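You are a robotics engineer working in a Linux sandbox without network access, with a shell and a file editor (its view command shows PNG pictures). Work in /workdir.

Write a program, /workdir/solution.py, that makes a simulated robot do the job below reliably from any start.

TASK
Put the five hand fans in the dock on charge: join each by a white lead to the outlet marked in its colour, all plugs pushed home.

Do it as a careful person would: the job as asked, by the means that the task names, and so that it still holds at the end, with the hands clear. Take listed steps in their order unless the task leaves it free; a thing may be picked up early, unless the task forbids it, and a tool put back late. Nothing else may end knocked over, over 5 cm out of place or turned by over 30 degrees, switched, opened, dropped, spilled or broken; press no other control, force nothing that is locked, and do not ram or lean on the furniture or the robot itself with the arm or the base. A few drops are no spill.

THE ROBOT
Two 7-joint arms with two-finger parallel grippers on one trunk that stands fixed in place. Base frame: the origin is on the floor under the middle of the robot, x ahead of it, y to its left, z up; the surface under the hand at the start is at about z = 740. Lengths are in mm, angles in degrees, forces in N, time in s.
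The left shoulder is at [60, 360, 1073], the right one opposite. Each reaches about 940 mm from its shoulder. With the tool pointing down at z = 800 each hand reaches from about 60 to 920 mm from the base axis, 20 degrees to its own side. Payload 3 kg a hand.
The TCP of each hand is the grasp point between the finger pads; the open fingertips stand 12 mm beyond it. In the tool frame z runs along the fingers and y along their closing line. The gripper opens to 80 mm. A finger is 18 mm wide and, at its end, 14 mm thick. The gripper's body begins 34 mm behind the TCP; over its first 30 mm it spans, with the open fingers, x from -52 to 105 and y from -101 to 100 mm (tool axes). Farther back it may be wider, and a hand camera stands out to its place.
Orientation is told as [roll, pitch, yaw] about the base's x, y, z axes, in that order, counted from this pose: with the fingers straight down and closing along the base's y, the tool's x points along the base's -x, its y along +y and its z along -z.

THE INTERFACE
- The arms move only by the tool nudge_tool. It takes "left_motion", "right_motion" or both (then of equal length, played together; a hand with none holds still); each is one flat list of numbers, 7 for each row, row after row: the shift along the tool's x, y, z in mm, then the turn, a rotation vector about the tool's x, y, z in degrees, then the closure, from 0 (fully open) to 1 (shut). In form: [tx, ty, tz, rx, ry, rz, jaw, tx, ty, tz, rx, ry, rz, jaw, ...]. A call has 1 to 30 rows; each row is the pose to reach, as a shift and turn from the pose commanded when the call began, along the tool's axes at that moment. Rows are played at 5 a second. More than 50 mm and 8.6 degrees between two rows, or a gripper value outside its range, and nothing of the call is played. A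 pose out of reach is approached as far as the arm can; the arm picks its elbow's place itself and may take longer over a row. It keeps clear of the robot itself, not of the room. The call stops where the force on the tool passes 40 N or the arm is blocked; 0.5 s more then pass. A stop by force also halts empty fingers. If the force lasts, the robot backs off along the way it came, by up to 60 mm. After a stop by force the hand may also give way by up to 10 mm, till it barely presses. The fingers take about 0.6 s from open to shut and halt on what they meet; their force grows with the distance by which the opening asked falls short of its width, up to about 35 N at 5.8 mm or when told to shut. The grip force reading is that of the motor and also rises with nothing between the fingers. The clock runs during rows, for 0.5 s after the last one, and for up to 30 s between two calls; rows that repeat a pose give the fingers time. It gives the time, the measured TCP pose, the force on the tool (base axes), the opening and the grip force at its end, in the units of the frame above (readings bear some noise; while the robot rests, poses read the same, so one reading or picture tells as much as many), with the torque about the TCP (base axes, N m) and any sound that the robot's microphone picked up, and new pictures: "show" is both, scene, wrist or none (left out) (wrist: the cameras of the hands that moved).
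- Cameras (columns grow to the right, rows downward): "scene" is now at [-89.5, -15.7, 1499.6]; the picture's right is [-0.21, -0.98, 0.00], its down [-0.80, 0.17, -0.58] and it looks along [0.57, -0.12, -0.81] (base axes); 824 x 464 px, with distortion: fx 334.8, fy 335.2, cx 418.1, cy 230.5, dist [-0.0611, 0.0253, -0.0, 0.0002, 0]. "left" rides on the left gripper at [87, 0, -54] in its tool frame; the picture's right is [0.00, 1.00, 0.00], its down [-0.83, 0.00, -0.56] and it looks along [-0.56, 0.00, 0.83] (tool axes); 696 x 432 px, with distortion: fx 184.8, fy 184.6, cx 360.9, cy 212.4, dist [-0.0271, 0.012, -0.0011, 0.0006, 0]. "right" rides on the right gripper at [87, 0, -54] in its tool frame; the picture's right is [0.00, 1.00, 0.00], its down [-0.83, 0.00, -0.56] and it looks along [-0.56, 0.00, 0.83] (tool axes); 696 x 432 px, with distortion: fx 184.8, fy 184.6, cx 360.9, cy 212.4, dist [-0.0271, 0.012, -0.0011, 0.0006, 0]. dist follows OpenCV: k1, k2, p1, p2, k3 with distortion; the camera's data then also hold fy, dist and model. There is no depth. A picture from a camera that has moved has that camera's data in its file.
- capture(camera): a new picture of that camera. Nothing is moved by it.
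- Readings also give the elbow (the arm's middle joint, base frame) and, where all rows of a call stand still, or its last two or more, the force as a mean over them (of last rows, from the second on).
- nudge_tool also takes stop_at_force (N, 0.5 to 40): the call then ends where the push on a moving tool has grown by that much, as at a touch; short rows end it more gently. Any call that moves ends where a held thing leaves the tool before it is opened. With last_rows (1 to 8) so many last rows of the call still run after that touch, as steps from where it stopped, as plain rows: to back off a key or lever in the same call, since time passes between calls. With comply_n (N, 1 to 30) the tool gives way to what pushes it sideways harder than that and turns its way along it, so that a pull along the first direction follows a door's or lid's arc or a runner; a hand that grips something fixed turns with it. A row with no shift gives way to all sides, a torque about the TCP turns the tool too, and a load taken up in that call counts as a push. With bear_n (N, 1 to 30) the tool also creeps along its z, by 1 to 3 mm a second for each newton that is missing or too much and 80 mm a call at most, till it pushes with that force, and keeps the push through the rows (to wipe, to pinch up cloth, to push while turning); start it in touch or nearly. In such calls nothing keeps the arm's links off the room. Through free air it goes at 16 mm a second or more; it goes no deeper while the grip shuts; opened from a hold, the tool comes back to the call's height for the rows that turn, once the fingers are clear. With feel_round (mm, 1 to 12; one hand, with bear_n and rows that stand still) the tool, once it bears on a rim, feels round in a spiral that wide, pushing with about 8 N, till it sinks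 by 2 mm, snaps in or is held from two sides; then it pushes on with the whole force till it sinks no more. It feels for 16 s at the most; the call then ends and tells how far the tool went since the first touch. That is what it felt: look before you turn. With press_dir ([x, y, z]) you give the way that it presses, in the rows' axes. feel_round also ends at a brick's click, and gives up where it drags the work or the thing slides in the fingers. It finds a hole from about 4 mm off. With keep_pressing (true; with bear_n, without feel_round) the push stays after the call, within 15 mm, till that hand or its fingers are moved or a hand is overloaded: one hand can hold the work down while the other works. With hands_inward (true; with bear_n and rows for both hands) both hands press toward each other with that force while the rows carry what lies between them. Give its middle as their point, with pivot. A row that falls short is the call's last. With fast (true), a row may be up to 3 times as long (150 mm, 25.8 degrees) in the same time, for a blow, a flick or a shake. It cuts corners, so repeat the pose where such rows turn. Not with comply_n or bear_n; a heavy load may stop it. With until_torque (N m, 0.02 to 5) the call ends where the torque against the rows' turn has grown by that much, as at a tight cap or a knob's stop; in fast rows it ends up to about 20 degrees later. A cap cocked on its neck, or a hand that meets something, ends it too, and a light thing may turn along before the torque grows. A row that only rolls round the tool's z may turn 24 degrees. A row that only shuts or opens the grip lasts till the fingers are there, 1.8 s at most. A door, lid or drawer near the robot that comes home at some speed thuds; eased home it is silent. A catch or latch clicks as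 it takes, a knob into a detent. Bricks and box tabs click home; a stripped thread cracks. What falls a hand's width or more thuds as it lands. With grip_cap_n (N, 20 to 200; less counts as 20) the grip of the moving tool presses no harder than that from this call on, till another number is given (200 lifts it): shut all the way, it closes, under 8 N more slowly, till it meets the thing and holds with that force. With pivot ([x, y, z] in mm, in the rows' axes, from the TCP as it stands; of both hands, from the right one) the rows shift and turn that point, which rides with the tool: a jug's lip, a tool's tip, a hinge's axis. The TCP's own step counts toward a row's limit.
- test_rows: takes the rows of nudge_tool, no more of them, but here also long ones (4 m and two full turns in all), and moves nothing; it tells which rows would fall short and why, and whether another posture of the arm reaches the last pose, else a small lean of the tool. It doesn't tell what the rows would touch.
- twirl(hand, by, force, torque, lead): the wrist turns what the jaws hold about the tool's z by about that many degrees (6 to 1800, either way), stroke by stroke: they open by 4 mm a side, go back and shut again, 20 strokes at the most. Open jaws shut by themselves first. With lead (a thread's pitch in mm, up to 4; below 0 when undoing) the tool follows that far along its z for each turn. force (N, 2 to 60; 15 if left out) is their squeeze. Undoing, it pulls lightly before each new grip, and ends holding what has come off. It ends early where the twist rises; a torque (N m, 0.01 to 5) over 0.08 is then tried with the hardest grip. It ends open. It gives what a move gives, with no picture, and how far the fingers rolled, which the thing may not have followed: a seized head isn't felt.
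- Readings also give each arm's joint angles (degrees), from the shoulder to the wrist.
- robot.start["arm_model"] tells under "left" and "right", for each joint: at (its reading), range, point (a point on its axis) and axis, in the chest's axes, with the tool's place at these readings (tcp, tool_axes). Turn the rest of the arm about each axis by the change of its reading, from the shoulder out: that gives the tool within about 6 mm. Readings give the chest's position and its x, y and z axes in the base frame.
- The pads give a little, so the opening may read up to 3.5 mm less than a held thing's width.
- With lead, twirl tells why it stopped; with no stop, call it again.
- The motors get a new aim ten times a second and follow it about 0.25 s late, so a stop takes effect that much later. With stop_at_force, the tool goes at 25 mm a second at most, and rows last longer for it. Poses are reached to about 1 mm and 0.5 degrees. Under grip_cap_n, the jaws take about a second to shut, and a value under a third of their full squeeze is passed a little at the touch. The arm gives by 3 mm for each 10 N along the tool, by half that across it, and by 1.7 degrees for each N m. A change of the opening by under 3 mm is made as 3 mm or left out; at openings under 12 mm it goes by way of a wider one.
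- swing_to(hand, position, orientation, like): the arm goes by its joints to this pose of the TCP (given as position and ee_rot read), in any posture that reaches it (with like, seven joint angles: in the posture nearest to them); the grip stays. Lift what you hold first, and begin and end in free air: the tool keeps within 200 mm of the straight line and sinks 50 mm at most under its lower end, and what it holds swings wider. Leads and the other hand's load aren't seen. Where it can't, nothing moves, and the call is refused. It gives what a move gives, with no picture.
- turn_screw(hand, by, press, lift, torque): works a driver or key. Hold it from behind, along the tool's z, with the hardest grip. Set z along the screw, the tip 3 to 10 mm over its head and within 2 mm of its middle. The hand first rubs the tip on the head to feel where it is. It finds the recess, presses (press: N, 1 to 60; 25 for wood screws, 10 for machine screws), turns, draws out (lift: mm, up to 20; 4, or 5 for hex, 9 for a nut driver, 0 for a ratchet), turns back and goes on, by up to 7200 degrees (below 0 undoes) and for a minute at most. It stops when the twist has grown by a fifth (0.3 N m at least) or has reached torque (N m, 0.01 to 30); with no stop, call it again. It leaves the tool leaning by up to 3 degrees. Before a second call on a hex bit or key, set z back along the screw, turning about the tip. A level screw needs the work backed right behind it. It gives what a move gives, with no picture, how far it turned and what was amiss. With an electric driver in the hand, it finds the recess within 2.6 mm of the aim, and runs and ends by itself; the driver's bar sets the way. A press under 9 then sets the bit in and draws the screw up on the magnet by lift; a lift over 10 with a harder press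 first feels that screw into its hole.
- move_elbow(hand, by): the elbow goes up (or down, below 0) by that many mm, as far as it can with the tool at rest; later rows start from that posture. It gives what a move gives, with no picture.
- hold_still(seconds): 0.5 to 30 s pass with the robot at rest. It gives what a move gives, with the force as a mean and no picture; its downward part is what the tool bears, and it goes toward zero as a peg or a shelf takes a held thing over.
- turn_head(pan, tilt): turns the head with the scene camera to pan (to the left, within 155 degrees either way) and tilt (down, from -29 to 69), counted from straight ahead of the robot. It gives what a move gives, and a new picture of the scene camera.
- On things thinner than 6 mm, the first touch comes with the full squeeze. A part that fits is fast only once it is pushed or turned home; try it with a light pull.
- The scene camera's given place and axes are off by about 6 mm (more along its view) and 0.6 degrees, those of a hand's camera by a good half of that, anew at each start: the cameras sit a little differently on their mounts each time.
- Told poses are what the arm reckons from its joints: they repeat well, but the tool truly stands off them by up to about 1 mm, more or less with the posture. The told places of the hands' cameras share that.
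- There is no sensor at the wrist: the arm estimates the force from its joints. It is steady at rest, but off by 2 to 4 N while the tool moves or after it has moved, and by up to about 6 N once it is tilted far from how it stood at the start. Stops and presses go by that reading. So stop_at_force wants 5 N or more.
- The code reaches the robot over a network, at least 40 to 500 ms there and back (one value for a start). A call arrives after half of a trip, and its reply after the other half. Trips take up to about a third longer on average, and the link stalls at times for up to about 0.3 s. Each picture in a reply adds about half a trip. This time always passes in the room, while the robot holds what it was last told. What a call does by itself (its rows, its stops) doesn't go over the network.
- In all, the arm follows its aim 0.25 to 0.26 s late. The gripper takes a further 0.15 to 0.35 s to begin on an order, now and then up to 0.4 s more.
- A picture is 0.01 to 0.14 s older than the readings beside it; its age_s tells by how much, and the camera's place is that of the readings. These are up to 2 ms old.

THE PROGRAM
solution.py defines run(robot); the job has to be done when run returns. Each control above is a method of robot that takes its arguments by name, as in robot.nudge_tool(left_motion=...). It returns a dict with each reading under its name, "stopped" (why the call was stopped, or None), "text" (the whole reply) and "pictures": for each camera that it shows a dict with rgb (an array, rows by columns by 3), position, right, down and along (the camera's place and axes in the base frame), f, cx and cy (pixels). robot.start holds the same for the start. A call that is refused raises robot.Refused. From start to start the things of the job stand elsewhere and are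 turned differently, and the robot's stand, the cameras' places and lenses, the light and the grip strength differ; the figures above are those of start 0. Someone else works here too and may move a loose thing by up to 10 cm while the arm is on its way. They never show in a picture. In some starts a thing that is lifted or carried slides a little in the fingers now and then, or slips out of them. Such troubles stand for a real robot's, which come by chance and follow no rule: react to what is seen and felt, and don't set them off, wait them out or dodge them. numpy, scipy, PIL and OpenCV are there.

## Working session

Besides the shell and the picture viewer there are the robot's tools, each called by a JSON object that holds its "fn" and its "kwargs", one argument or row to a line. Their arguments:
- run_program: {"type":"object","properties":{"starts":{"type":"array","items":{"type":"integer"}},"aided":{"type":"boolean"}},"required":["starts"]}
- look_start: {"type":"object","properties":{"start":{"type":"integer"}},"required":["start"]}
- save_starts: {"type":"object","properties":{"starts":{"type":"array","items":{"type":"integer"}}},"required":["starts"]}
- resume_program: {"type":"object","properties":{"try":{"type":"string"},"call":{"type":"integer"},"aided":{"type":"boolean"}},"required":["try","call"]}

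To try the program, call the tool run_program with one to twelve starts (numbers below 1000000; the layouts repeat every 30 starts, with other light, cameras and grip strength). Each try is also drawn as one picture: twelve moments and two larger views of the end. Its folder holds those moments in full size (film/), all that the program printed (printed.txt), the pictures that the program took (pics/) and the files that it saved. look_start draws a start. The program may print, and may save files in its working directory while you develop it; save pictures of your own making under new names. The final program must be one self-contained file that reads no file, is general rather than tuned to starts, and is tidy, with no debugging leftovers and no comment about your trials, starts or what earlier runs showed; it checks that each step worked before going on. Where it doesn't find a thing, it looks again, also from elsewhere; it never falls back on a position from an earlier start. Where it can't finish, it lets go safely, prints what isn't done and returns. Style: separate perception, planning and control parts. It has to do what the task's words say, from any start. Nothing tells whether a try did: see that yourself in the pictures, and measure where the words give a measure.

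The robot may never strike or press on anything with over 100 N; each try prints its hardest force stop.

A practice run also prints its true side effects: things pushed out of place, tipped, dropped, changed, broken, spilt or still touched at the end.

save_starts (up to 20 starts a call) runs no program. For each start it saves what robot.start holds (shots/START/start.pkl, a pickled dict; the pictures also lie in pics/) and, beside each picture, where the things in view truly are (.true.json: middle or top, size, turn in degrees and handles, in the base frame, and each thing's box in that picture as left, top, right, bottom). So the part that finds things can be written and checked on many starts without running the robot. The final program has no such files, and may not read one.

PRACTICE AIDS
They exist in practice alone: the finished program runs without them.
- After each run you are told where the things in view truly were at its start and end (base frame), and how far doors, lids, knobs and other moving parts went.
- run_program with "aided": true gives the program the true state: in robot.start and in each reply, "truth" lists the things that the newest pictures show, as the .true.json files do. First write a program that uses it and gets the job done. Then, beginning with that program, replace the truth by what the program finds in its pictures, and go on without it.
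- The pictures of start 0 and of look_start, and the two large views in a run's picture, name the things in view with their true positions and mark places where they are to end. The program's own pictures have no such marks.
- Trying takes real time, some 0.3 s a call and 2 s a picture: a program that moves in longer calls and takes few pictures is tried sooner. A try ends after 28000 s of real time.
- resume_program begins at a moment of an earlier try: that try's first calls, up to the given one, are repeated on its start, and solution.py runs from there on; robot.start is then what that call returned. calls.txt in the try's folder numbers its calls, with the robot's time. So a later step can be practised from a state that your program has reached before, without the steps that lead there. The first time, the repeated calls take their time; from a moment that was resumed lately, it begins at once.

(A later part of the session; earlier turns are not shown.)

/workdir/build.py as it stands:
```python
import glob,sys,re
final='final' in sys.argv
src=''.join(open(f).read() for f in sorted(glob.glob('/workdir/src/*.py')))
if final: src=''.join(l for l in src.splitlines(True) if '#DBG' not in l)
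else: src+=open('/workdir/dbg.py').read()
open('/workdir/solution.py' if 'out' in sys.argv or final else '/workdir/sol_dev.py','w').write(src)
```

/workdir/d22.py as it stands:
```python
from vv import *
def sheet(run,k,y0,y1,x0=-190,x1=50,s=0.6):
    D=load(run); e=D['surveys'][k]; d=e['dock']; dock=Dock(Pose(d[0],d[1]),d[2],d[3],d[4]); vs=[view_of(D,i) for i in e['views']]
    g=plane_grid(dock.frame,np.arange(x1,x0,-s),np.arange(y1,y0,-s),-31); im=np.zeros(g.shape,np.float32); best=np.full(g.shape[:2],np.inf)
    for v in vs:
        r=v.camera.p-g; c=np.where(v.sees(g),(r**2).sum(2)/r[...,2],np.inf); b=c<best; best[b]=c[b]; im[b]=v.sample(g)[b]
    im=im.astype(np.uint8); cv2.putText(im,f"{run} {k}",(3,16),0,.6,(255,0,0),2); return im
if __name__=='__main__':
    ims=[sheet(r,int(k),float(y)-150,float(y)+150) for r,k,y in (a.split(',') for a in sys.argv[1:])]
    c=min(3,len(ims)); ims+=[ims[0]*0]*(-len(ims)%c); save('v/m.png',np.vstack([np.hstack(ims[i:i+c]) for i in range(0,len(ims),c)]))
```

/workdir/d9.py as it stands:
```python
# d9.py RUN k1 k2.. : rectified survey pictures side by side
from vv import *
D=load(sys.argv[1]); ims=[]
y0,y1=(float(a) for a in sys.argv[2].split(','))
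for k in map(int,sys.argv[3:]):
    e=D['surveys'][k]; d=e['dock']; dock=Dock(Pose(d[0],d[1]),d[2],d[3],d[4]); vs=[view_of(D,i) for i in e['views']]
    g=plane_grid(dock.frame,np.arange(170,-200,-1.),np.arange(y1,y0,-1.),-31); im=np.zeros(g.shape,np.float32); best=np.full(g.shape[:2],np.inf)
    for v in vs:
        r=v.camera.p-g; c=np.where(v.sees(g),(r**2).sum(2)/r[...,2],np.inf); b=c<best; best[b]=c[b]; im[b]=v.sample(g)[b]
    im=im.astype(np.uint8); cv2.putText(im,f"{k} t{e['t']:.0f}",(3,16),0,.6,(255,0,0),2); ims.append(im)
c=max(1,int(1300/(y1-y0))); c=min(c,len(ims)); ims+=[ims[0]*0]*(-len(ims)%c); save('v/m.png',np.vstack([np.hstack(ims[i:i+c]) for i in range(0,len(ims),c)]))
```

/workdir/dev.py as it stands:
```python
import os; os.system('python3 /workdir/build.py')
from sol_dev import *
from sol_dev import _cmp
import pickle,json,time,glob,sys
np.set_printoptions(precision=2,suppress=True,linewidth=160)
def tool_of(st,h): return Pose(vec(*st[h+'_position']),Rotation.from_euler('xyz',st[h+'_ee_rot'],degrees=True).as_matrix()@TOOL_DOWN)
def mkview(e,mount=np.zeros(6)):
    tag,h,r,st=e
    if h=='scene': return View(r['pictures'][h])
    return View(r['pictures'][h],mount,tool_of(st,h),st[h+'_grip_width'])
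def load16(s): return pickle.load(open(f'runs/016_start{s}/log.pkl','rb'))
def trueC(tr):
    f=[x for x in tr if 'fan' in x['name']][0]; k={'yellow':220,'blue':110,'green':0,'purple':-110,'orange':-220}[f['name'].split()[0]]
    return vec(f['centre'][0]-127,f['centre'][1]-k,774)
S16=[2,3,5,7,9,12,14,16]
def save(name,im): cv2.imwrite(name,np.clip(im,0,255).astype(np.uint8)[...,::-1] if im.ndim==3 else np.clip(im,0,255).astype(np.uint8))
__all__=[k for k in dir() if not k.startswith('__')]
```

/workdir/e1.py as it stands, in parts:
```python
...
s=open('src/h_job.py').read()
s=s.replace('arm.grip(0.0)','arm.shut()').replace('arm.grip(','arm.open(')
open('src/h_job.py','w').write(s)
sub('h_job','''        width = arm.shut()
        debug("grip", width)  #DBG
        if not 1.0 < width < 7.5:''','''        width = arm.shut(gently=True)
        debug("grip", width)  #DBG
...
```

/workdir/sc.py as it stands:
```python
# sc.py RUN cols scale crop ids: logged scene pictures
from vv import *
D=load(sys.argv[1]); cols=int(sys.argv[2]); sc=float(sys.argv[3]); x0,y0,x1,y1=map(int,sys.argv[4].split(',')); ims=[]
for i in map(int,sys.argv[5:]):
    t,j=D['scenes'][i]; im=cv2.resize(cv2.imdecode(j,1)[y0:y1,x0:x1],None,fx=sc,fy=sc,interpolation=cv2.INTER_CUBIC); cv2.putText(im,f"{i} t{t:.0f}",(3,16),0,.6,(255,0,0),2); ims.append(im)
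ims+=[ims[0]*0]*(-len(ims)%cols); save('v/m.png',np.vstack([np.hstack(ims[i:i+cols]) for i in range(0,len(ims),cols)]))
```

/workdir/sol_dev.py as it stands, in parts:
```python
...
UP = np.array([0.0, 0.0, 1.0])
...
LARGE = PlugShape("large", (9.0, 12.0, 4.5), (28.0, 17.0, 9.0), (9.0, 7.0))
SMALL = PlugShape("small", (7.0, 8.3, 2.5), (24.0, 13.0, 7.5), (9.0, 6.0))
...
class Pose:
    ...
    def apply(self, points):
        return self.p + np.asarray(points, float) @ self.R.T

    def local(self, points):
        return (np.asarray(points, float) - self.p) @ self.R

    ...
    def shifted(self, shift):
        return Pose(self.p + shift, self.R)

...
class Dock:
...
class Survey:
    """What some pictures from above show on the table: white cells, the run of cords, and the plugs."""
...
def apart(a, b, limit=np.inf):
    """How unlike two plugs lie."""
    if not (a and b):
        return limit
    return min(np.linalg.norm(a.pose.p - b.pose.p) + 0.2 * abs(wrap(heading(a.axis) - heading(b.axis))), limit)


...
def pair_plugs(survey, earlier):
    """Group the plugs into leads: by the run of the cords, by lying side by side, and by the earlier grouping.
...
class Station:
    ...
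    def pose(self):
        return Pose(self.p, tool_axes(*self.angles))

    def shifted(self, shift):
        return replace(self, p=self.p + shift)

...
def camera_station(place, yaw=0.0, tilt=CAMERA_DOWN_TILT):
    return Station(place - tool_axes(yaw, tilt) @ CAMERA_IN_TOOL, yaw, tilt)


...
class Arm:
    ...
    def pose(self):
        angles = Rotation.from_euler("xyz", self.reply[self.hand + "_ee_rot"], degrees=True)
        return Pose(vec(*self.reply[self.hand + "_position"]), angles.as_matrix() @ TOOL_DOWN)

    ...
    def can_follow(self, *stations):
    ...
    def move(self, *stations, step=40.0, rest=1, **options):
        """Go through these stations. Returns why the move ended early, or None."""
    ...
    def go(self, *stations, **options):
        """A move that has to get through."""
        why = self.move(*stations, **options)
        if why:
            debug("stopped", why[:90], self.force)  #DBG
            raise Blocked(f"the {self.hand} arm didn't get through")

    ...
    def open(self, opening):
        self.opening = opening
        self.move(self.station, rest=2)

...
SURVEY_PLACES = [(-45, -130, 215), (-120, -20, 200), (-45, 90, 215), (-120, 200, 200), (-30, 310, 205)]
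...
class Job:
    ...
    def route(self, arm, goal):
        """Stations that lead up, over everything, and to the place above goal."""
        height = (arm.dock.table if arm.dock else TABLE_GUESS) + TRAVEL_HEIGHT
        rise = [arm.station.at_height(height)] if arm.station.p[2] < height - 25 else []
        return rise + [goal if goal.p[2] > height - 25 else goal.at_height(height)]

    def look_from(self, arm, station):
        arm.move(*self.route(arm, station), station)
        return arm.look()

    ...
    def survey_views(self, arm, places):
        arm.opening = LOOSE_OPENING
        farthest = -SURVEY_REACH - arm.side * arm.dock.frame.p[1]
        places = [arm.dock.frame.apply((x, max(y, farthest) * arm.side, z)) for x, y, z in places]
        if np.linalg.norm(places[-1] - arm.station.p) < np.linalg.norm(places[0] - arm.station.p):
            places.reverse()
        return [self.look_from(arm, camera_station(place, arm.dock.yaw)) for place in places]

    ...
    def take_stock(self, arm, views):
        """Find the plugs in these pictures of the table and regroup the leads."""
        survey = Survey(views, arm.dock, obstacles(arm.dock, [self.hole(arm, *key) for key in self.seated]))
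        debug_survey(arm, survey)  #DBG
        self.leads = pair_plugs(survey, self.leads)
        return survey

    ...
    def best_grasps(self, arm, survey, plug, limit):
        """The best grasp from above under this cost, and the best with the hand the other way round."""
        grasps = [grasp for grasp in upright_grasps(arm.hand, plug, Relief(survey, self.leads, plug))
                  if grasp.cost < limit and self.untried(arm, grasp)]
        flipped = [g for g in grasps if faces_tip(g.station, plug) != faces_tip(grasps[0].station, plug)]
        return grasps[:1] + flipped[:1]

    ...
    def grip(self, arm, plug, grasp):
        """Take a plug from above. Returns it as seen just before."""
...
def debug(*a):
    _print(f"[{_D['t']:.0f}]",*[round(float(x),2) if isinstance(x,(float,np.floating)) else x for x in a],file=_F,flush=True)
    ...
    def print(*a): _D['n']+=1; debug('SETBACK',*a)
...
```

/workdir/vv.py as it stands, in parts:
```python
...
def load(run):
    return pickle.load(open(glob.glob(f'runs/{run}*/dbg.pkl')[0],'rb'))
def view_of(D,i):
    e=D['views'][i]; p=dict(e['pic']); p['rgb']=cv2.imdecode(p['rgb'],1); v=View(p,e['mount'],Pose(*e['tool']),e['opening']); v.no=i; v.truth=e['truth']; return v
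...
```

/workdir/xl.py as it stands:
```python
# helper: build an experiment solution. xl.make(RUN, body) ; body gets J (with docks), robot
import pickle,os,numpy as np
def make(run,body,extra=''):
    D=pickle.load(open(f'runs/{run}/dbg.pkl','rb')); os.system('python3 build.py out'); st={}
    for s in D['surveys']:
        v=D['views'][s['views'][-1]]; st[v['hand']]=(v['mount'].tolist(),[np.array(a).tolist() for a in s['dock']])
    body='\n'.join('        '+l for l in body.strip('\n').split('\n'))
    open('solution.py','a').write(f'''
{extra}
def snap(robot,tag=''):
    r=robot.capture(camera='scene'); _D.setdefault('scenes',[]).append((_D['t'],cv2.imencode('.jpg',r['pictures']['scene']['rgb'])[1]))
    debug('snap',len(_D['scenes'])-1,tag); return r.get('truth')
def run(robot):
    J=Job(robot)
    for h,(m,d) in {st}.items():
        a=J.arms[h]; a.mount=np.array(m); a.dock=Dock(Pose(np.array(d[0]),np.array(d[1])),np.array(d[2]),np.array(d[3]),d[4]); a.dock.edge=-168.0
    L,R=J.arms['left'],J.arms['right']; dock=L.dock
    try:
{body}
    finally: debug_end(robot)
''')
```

{"fn": "resume_program", "kwargs": {
  "try": "047_start26",
  "call": 256,
  "aided": true
}}

```text
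start 26: the program crashed; ended at 486 s after 12 calls; force stops 0; side effects: charging lead2 b is still touched; picture: runs/049_start26/film.png
truly, at the start (base frame, mm): white lead middle [380.0, 321.0, 745.0]; large plug middle [377.0, 209.0, 744.0], turned -178.0 degrees; small plug middle [415.0, 217.0, 744.0], turned -174.0 degrees; white lead middle [351.0, 312.0, 743.0]; large plug middle [290.0, 220.0, 744.0], turned 160.0 degrees; small plug middle [325.0, 203.0, 744.0], turned 157.0 degrees; white lead middle [261.0, -14.0, 742.0]; large plug middle [294.0, 92.0, 744.0], turned -27.0 degrees; small plug middle [328.0, 75.0, 744.0], turned -27.0 degrees; white lead middle [429.0, -277.0, 742.0]; large plug middle [385.0, -178.0, 744.0], turned 20.0 degrees; small plug middle [420.0, -165.0, 744.0], turned 20.0 degrees; white lead middle [336.0, -281.0, 742.0]; large plug middle [299.0, -176.0, 744.0], turned 10.0 degrees; small plug middle [336.0, -169.0, 744.0], turned 10.0 degrees; orange hand fan middle [547.0, -180.0, 769.0], turned -90.0 degrees
truly, at the end (base frame, mm): white lead middle [326.0, 158.0, 757.0]; large plug middle [309.0, 39.0, 749.0], turned 176.0 degrees; small plug middle [325.0, 61.0, 744.0], turned 176.0 degrees; white lead middle [319.0, 228.0, 767.0]; large plug middle [302.0, 68.0, 744.0], turned 177.0 degrees; small plug middle [309.0, 378.0, 829.0], turned 1.0 degrees; white lead middle [487.0, 76.0, 797.0]; large plug middle [420.0, 40.0, 788.0], turned -90.0 degrees; small plug middle [538.0, 40.0, 794.0], turned 90.0 degrees; white lead middle [429.0, -277.0, 742.0]; large plug middle [385.0, -178.0, 744.0], turned 20.0 degrees; small plug middle [420.0, -165.0, 744.0], turned 20.0 degrees; white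 lead middle [336.0, -281.0, 742.0]; large plug middle [299.0, -176.0, 744.0], turned 10.0 degrees; small plug middle [336.0, -169.0, 744.0], turned 10.0 degrees; green hand fan middle [547.0, 40.0, 769.0], turned -90.0 degrees
Traceback (most recent call last):
  File "solution.py", line 2338, in run
    J.grip(R,plug,G[0]); snap(robot)
                  ~^^^
IndexError: list index out of range
```

```bash
cd /workdir && cut -c1-220 runs/049_start26/log.txt | grep -v snap
```

```text
[0] Station(p=array([ 275.2,  147. , 1186.4]), yaw=np.float64(67.20273990753788), tilt=np.float64(-48.00069431201794), roll=np.float64(0.26765104181598165))
[486] survey 0 [0, 1, 2] 6 plugs; l[308.  39. 747.] h-96 r6 p-5 s0.61 e[-0.7  0.6  1.9] tilt81
[486] [('small', array([   0. , -204. ,  -30.2])), ('small', array([ -83.6, -208.8,  -30.2])), ('small', array([-94.9,  19.4, -30.2])), ('large', array([ -35.5, -217.4,  -29.4])), ('large', array([-121. , -215.1,  -29.5]
[486] []
```

```bash
cd /workdir && python3 d22.py 049_start26,0,90 && cp v/m.png v/m1.png; python3 sc.py 049_start26 2 1.6 100,60,520,400 0 1; python3 -c "
import cv2,numpy as np
a=cv2.imread('v/m1.png');b=cv2.imread('v/m.png');a=cv2.resize(a,None,fx=b.shape[0]/a.shape[0],fy=b.shape[0]/a.shape[0]);cv2.imwrite('v/m.png',np.hstack([a[:b.shape[0]],b[:,b.shape[1]//2:]]))"
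```

```text
(no output)
```

View /workdir/v/m.png

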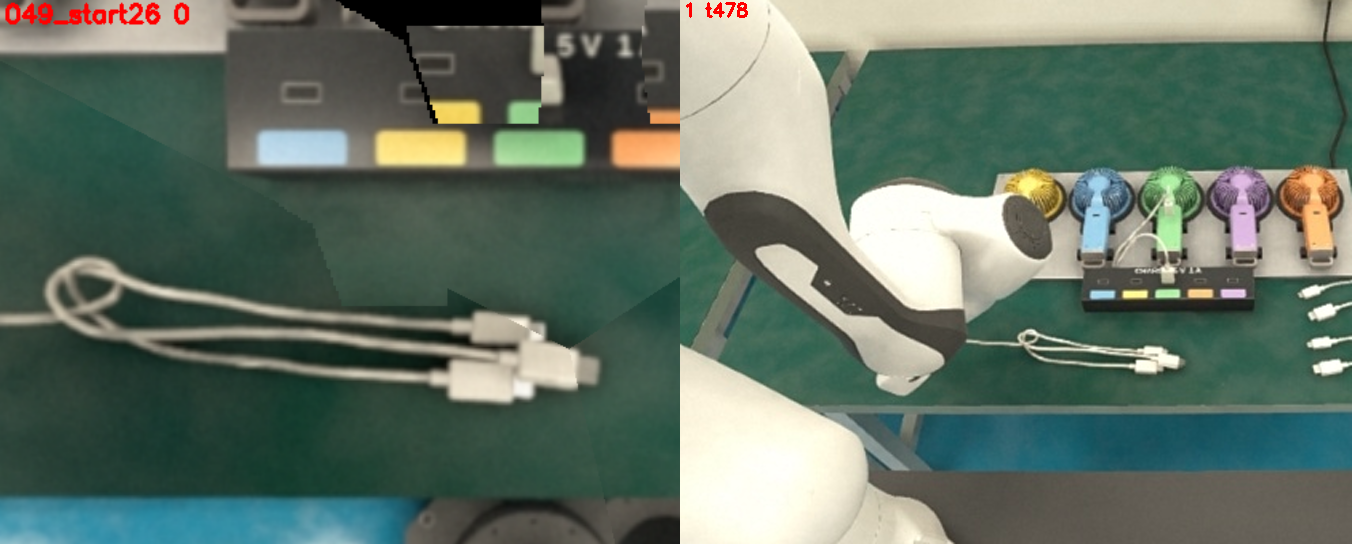

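```bash
cd /workdir && awk '$2>410 && $2<436' runs/047_start26/calls.txt | tr '\n' ';'; cat > x4.py <<'EOF'
import xl
xl.make('047_start26','''
J.working=L; J.seated={(SMALL,2),(LARGE,2)}
def at(st,x,y,h): return replace(st,p=dock.frame.apply((x,y,h-34)))
S=J.take_stock(L,J.survey_views(L,SURVEY_PLACES)); leads=sorted([l for l in J.leads if dock.frame.local(l.middle)[1]>100],key=lambda l:l.large.pose.p[0])
A,B=leads
G=J.best_grasps(L,S,B.large,99); debug([(g.cost,g.station) for g in G])
g=min(G,key=lambda g:abs(g.station.yaw-90))
J.grip(L,B.large,g); s=L.station
L.go(s.shifted(60*UP),at(s,-60,260,150),at(s,-80,380,150),at(s,-90,470,100),step=16); snap(robot)
views=[J.look_from(R,camera_station(dock.frame.apply(p),dock.yaw)) for p in ((-120,60,200),(-60,100,200),(-140,120,200))]
S=J.take_stock(R,views); debug([(p.shape.name,dock.frame.local(p.pose.p)) for p in S.plugs])
plug=min([p for p in S.plugs if p.shape is LARGE],key=lambda p:apart(p,A.large))
G=J.best_grasps(R,S,plug,99); debug([(g.cost,g.station) for g in G]); J.working=R
g=[g for g in G if R.can_follow(*J.route(R,g.station),g.station)][0]
J.grip(R,plug,g); snap(robot)
r=R.station; R.go(r.shifted(60*UP),step=16)
y0=dock.frame.local(R.station.p)[1]
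for y in np.arange(y0-50,-400,-50):
    why=R.move(at(R.station,-110,y,120),step=10,stop_at_force=10.0); debug(y,why,R.force,R.reply['left_contact_force'],R.width); snap(robot)
    if why: break
''')
EOF
python3 x4.py
```

```text
229 411.5 s nudge_tool;230 412.9 s nudge_tool;231 413.1 s capture;232 415.1 s nudge_tool;233 421.2 s swing_to;234 423.7 s nudge_tool;235 423.8 s capture;236 426.1 s nudge_tool;237 426.3 s capture;238 428.4 s nudge_tool;239 428.6 s capture;240 430.5 s nudge_tool;241 430.7 s capture;242 432.8 s nudge_tool;243 432.9 s capture;
```

{"fn": "resume_program", "kwargs": {
  "try": "047_start26",
  "call": 233,
  "aided": true
}}

```text
start 26: the program ran to its end; ended at 520 s after 57 calls; force stops 0; side effects: charging lead1 a is still touched; charging lead2 a is still touched; picture: runs/050_start26/film.png
truly, at the start (base frame, mm): white lead middle [380.0, 321.0, 745.0]; large plug middle [377.0, 209.0, 744.0], turned -178.0 degrees; small plug middle [415.0, 217.0, 744.0], turned -174.0 degrees; white lead middle [351.0, 312.0, 743.0]; large plug middle [290.0, 220.0, 744.0], turned 160.0 degrees; small plug middle [325.0, 203.0, 744.0], turned 157.0 degrees; white lead middle [261.0, -14.0, 742.0]; large plug middle [294.0, 92.0, 744.0], turned -27.0 degrees; small plug middle [328.0, 75.0, 744.0], turned -27.0 degrees; white lead middle [429.0, -277.0, 742.0]; large plug middle [385.0, -178.0, 744.0], turned 20.0 degrees; small plug middle [420.0, -165.0, 744.0], turned 20.0 degrees; white lead middle [336.0, -281.0, 742.0]; large plug middle [299.0, -176.0, 744.0], turned 10.0 degrees; small plug middle [336.0, -169.0, 744.0], turned 10.0 degrees; orange hand fan middle [547.0, -180.0, 769.0], turned -90.0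 degrees
truly, at the end (base frame, mm): white lead middle [329.0, 413.0, 766.0]; large plug middle [329.0, 512.0, 831.0], turned -178.0 degrees; small plug middle [319.0, 223.0, 746.0], turned -21.0 degrees; white lead middle [315.0, -130.0, 779.0]; large plug middle [313.0, -301.0, 851.0], turned 159.0 degrees; small plug middle [349.0, 45.0, 744.0], turned -28.0 degrees; white lead middle [487.0, 76.0, 797.0]; large plug middle [420.0, 40.0, 788.0], turned -90.0 degrees; small plug middle [538.0, 40.0, 794.0], turned 90.0 degrees; white lead middle [429.0, -277.0, 742.0]; small plug middle [420.0, -165.0, 744.0], turned 20.0 degrees; white lead middle [336.0, -281.0, 742.0]; large plug middle [299.0, -176.0, 744.0], turned 10.0 degrees; orange hand fan middle [547.0, -180.0, 769.0], turned -90.0 degrees; yellow hand fan middle [547.0, 260.0, 769.0], turned -90.0 degrees; purple hand fan middle [547.0, -70.0, 769.0], turned -90.0 degrees
```

```bash
cd /workdir && cut -c1-260 runs/050_start26/log.txt | grep -v snap
```

```text
[432] survey 0 [0, 1, 2, 3, 4] 8 plugs; 
[432] [(np.float64(0.0), Station(p=array([376.3, 208.1, 753.3]), yaw=np.float64(91.67803971642047), tilt=0, roll=0.0)), (np.float64(0.0), Station(p=array([376.3, 208.1, 753.3]), yaw=np.float64(-88.3219602835795), tilt=0, roll=0.0))]
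[445] close 5 l[377. 208. 745.] h-88 r0 p0 s0.79 e[-1.2  0.5 -1.1] tilt90
[450] down 0.16 [2.  1.2 0.4]
[452] grip 16.2
[467] survey 1 [6, 7, 8] 6 plugs; s[418. 240. 747.] h-76 r90 p0 s0.67 e[-0.9 -0.7 -0.4] tilt90 / s[376. 386. 747.] h-67 r70 p0 s0.40 FALSE
[467] [('small', array([-94.7, 164.5, -30.2])), ('large', array([-130. ,  178.4,  -29.4])), ('small', array([ -83.6, -208.2,  -30.2])), ('large', array([-121. , -214.4,  -29.5])), ('small', array([ -1.7, 200. , -27.4])), ('small', array([-43.3, 346.3, -27.4]))
[467] [(np.float64(0.0), Station(p=array([289.5, 218.6, 752.9]), yaw=np.float64(70.07049376413264), tilt=0, roll=0.0)), (np.float64(0.0), Station(p=array([289.5, 218.6, 752.9]), yaw=np.float64(-109.9295062358674), tilt=0, roll=0.0))]
[478] close 9 l[290. 218. 745.] h-110 r0 p0 s0.79 e[-1.7 -0.3 -0.7] tilt90
[482] down 1.0 [ 0.1  1.8 -1.5]
[484] grip 16.2
[490] 127.8 None [-1.8 -2.8  0.2] [0.8, 0.4, 0.0] 16.2
[493] 77.8 None [ 0.5  0.7 -0.3] [0.2, 0.8, 0.7] 16.2
[496] 27.8 None [-2.1  0.  -0.6] [0.2, 0.9, 0.7] 16.2
[499] -22.2 None [-0.5  1.5 -1.9] [0.2, 0.8, 0.7] 16.2
[502] -72.2 None [-0.8 -0.1 -2.1] [0.8, 0.1, 0.1] 16.2
[505] -122.2 None [-0.9  0.6  0.5] [1.1, -0.1, 0.3] 16.2
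[508] -172.2 None [-1.6 -0.3 -0.4] [1.0, -0.2, 0.2] 16.2
[511] -222.2 None [-0.2 -0.7 -0.3] [0.5, 0.1, 0.5] 16.2
[514] -272.2 None [-1.3  0.5 -1.4] [0.8, 0.2, 0.1] 16.2
[517] -322.2 None [-1.5  1.5 -0.4] [0.5, 1.4, -0.6] 16.2
[519]    ! right hand out of reach, approached as far as the arm can: row 3 (row 3: joint 4 at its end (1 is at the shoulder); short by 10.0 mm and 0.0 degrees)
[519] -372.2 out of reach [-0.8 -1.  -0.1] [-0.9, 0.9, -0.1] 16.2
```

```bash
cd /workdir && python3 sc.py 050_start26 3 1.0 130,130,620,400 1 2 3 4 5 6 7 8 9 10 11 12
```

```text
(no output)
```

View /workdir/v/m.png

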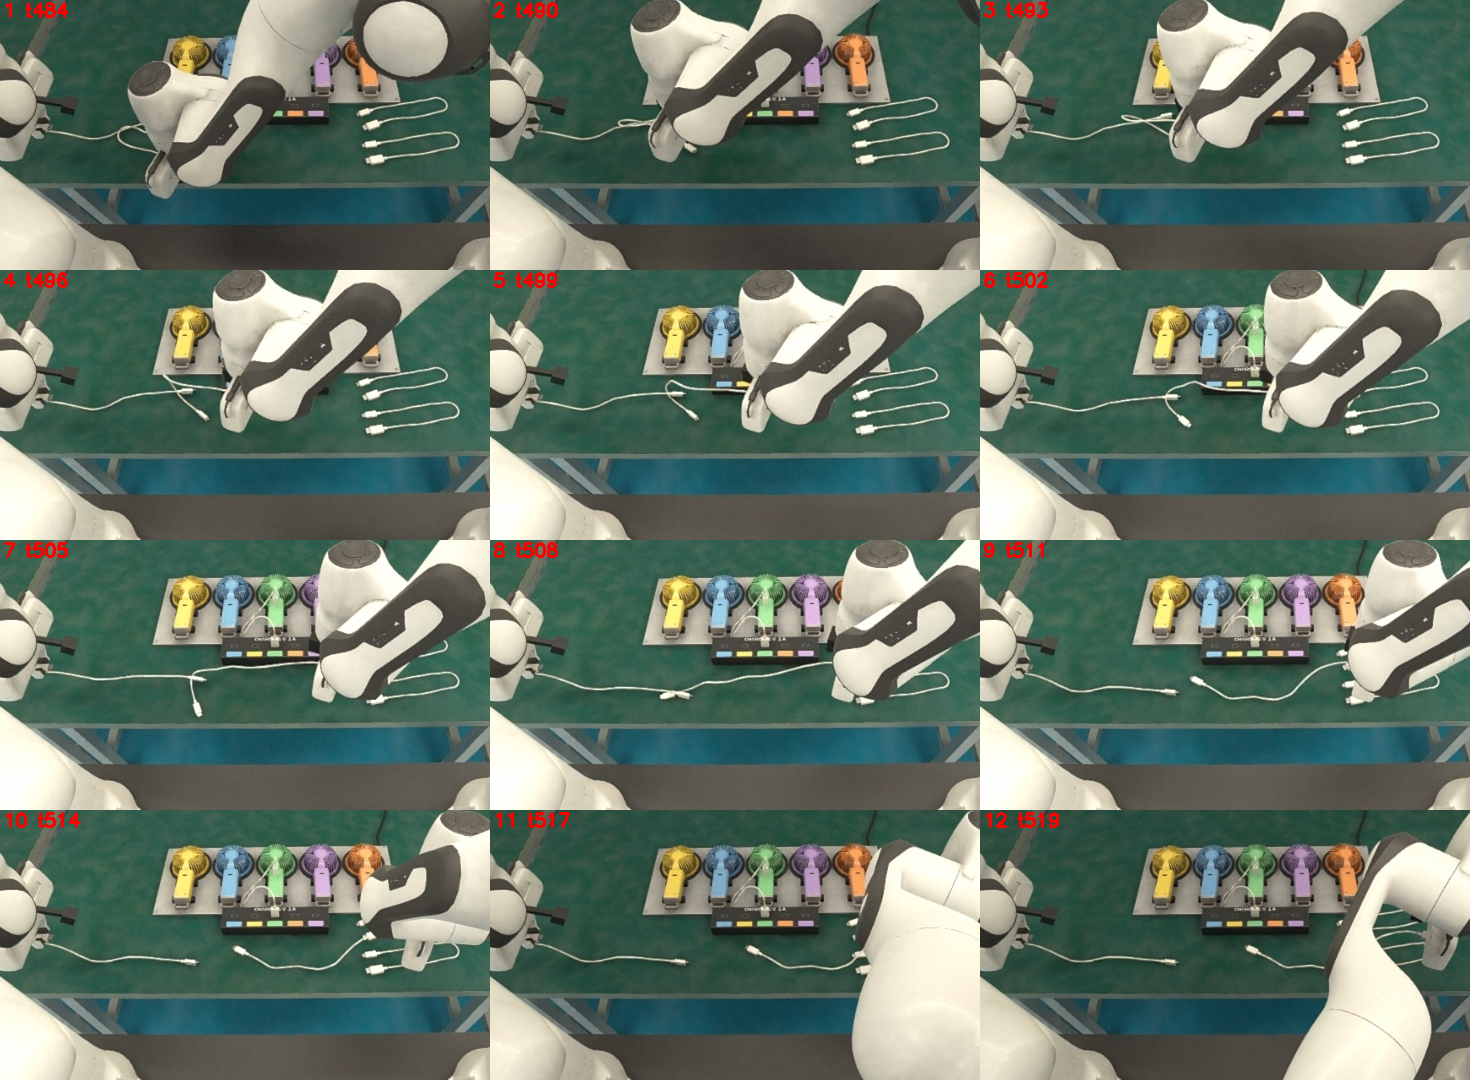

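```bash
cd /workdir
cat vv.py | head -30; cat > d24.py <<'EOF'
from vv import *
import glob,re
from d22 import sheet
best={}
for r in sorted(glob.glob('runs/0[2-4]*_start*')):
    if os.path.exists(r+'/dbg.pkl') and os.path.exists(r+'/log.txt') and ' dock left' in open(r+'/log.txt').read() and int(r[5:8])>=31: best[int(r.split('start')[1])]=r[5:]
out={}
for s,r in sorted(best.items()):
    D=load(r); e=D['surveys'][0]; d=e['dock']; dock=Dock(Pose(d[0],d[1]),d[2],d[3],d[4]); dock.edge=-168
    S=Survey([view_of(D,i) for i in e['views']],dock); L=pair_plugs(S,[])
    out[s]=(r,dock.frame.p,[(None if l.cord is None else dock.frame.local(l.cord),[dock.frame.local(p.pose.p) for p in l.plugs],[p.shape.name for p in l.plugs]) for l in L])
    print(s,r,len(L),[l.cord is not None for l in L],flush=True)
pickle.dump(out,open('layouts.pkl','wb'))
EOF
python3 build.py; timeout 570 python3 d24.py
```

```text
# vv.py run cols scale crop ids... : montage of logged views
from dev import *
def load(run):
    return pickle.load(open(glob.glob(f'runs/{run}*/dbg.pkl')[0],'rb'))
def view_of(D,i):
    e=D['views'][i]; p=dict(e['pic']); p['rgb']=cv2.imdecode(p['rgb'],1); v=View(p,e['mount'],Pose(*e['tool']),e['opening']); v.no=i; v.truth=e['truth']; return v
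def survey_of(D,k):
    e=D['surveys'][k]; d=e['dock']; return Survey([view_of(D,i) for i in e['views']],Dock(Pose(d[0],d[1]),d[2],d[3],d[4]))
if __name__=='__main__':
    D=load(sys.argv[1]); cols=int(sys.argv[2]); sc=float(sys.argv[3]); crop=sys.argv[4]; ims=[]
    for i in map(int,sys.argv[5:]):
        v=view_of(D,i); x0,y0,x1,y1=(0,0,696,390) if crop=='-' else map(int,crop.split(','))
        im=cv2.resize(v.rgb[y0:y1,x0:x1],None,fx=sc,fy=sc,interpolation=cv2.INTER_CUBIC if sc>1 else cv2.INTER_AREA).clip(0,255).astype(np.uint8)
        for tag,no,name,p,R,s in D['plugs']:
            if no==i:
                sh=LARGE if name=='large' else SMALL; P,_,_=silhouette(v,sh,Pose(p,R))
                for q in v.project(Pose(p,R).apply(P)): cv2.circle(im,np.rint((q-[x0,y0]+.5)*sc-.5).astype(int).tolist(),int(sc>2),(255,0,0),-1)
        cv2.putText(im,str(i),(3,16),0,.6,(255,0,0),2); ims.append(im)
    ims+=[ims[0]*0]*(-len(ims)%cols); save('v/m.png',np.vstack([np.hstack(ims[i:i+cols]) for i in range(0,len(ims),cols)]))
0 037_start0 5 [True, True, True, True, False]
2 031_start2 5 [True, True, True, True, True]
5 031_start5 5 [True, True, True, True, False]
6 031_start6 5 [True, True, True, True, True]
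8 045_start8 6 [True, True, True, True, True, False]
9 032_start9 5 [True, True, True, True, True]
10 041_start10 5 [False, True, True, True, True]
11 041_start11 5 [True, True, True, True, True]
12 031_start12 5 [True, True, False, True, True]
13 043_start13 5 [True, True, True, True, True]
14 044_start14 5 [True, True, True, True, True]
15 037_start15 5 [False, True, True, True, True]
16 045_start16 5 [True, True, True, True, True]
17 045_start17 5 [True, True, True, True, True]
19 041_start19 5 [True, True, True, True, True]
20 045_start20 5 [True, True, True, True, True]
21 046_start21 5 [True, False, True, True, True]
22 046_start22 5 [True, True, True, True, True]
23 046_start23 5 [True, True, True, True, True]
24 046_start24 5 [True, True, False, True, True]
25 046_start25 5 [True, True, True, True, True]
26 047_start26 5 [True, True, True, True, True]
27 047_start27 5 [True, True, True, True, True]
28 047_start28 5 [True, True, True, True, True]
29 047_start29 5 [True, True, True, True, True]
```

```bash
cd /workdir && cat > d25.py <<'EOF'
from dev import *
out=pickle.load(open('layouts.pkl','rb')); ims=[]
def region(c):
    m=np.zeros((400,1200),np.uint8); cv2.fillPoly(m,[np.rint(c[:,[1,0]]+(600,300)).astype(np.int32)],1); return m>0
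for s,(r,p,L) in out.items():
    im=np.full((230,900,3),255,np.uint8); f=lambda q:np.rint(np.column_stack([450-q[:,1],50-q[:,0]])).astype(np.int32)
    cv2.rectangle(im,(330,22),(570,79),(200,200,200),-1)
    for (c,P,N),col in zip(L,[(255,0,0),(0,160,0),(0,0,255),(200,0,200),(0,160,160),(0,0,0)]):
        if c is not None: cv2.polylines(im,[f(c)],False,col,3)
        for q,n in zip(f(np.array(P)),N): cv2.circle(im,q.tolist(),10 if n=='large' else 6,col,-1)
    A=[int((region(a[0])&region(b[0])).sum()) for a,b in itertools.combinations(L,2) if a[0] is not None and b[0] is not None]
    cv2.putText(im,f"{s} {[a for a in A if a]}",(280,225),0,1.1,(0,0,0),2); cv2.rectangle(im,(0,0),(899,229),(0,0,0),2); ims.append(cv2.resize(im,None,fx=.5,fy=.5,interpolation=cv2.INTER_AREA))
ims+=[ims[0]*0]*(-len(ims)%3); save('v/m.png',np.vstack([np.hstack(ims[i:i+3]) for i in range(0,len(ims),3)]))
EOF
python3 d25.py
```

```text
(no output)
```

View /workdir/v/m.png

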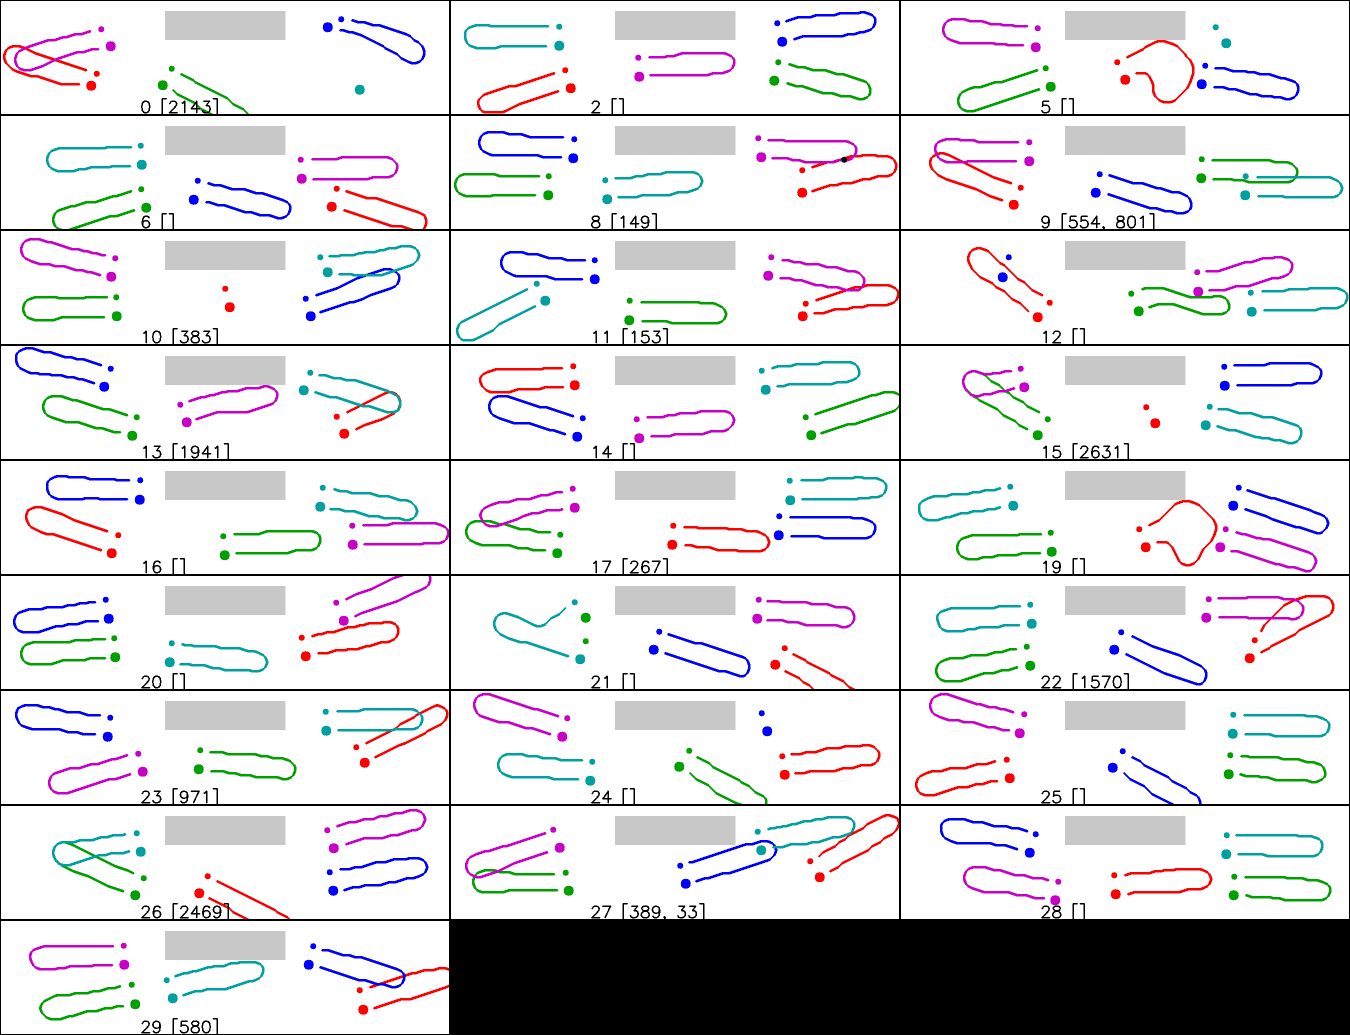

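```bash
cd /workdir && python3 -c "
from dev import *
out=pickle.load(open('layouts.pkl','rb'))
for s in (0,13,15,21,22,26,23,9):
    r,p,L=out[s]; print(s,p.round(),[[ (q[:2]+p[:2]).round().tolist() for q in P] for c,P,N in L if abs(P[0][1])>100])
"; python3 d9.py 037_start0 -560,560 0 && cp v/m.png v/m1.png; python3 d9.py 037_start15 -560,560 0;  python3 -c "
import cv2,numpy as np
a=cv2.imread('v/m1.png');b=cv2.imread('v/m.png');cv2.imwrite('v/m.png',np.vstack([a[90:],b[90:]]))"
```

```text
0 [520. -61. 774.] [[[423.0, 196.0], [399.0, 208.0]], [[433.0, 46.0], [400.0, 65.0]], [[533.0, -293.0], [517.0, -265.0]], [[512.0, 187.0], [478.0, 169.0]], [[391.0, -330.0]]]
13 [ 521. -111.  774.] [[[428.0, -333.0], [393.0, -348.0]], [[427.0, 66.0], [390.0, 75.0]], [[523.0, 119.0], [487.0, 132.0]], [[516.0, -281.0], [480.0, -267.0]]]
15 [521.  89. 774.] [[[423.0, 244.0], [391.0, 264.0]], [[528.0, -109.0], [490.0, -110.0]], [[524.0, 298.0], [487.0, 291.0]], [[448.0, -80.0], [411.0, -72.0]]]
21 [520. -61. 775.] [[[424.0, -280.0], [391.0, -261.0]], [[438.0, 118.0], [485.0, 118.0]], [[521.0, -228.0], [483.0, -225.0]], [[515.0, 140.0], [402.0, 129.0]]]
22 [570. -61. 774.] [[[491.0, -319.0], [455.0, -309.0]], [[477.0, 136.0], [440.0, 129.0]], [[573.0, -227.0], [536.0, -222.0]], [[562.0, 129.0], [524.0, 127.0]]]
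26 [420.  40. 774.] [[[324.0, 203.0], [289.0, 219.0]], [[336.0, -170.0], [298.0, -176.0]], [[419.0, -164.0], [384.0, -177.0]], [[414.0, 216.0], [377.0, 208.0]]]
23 [ 570. -108.  773.] [[[507.0, -370.0], [475.0, -387.0]], [[565.0, 121.0], [527.0, 127.0]], [[494.0, 66.0], [457.0, 57.0]], [[578.0, -309.0], [540.0, -310.0]]]
9 [521. -60. 774.] [[[426.0, 148.0], [392.0, 163.0]], [[483.0, -213.0], [445.0, -212.0]], [[517.0, 132.0], [479.0, 132.0]], [[449.0, -301.0], [411.0, -300.0]]]
```

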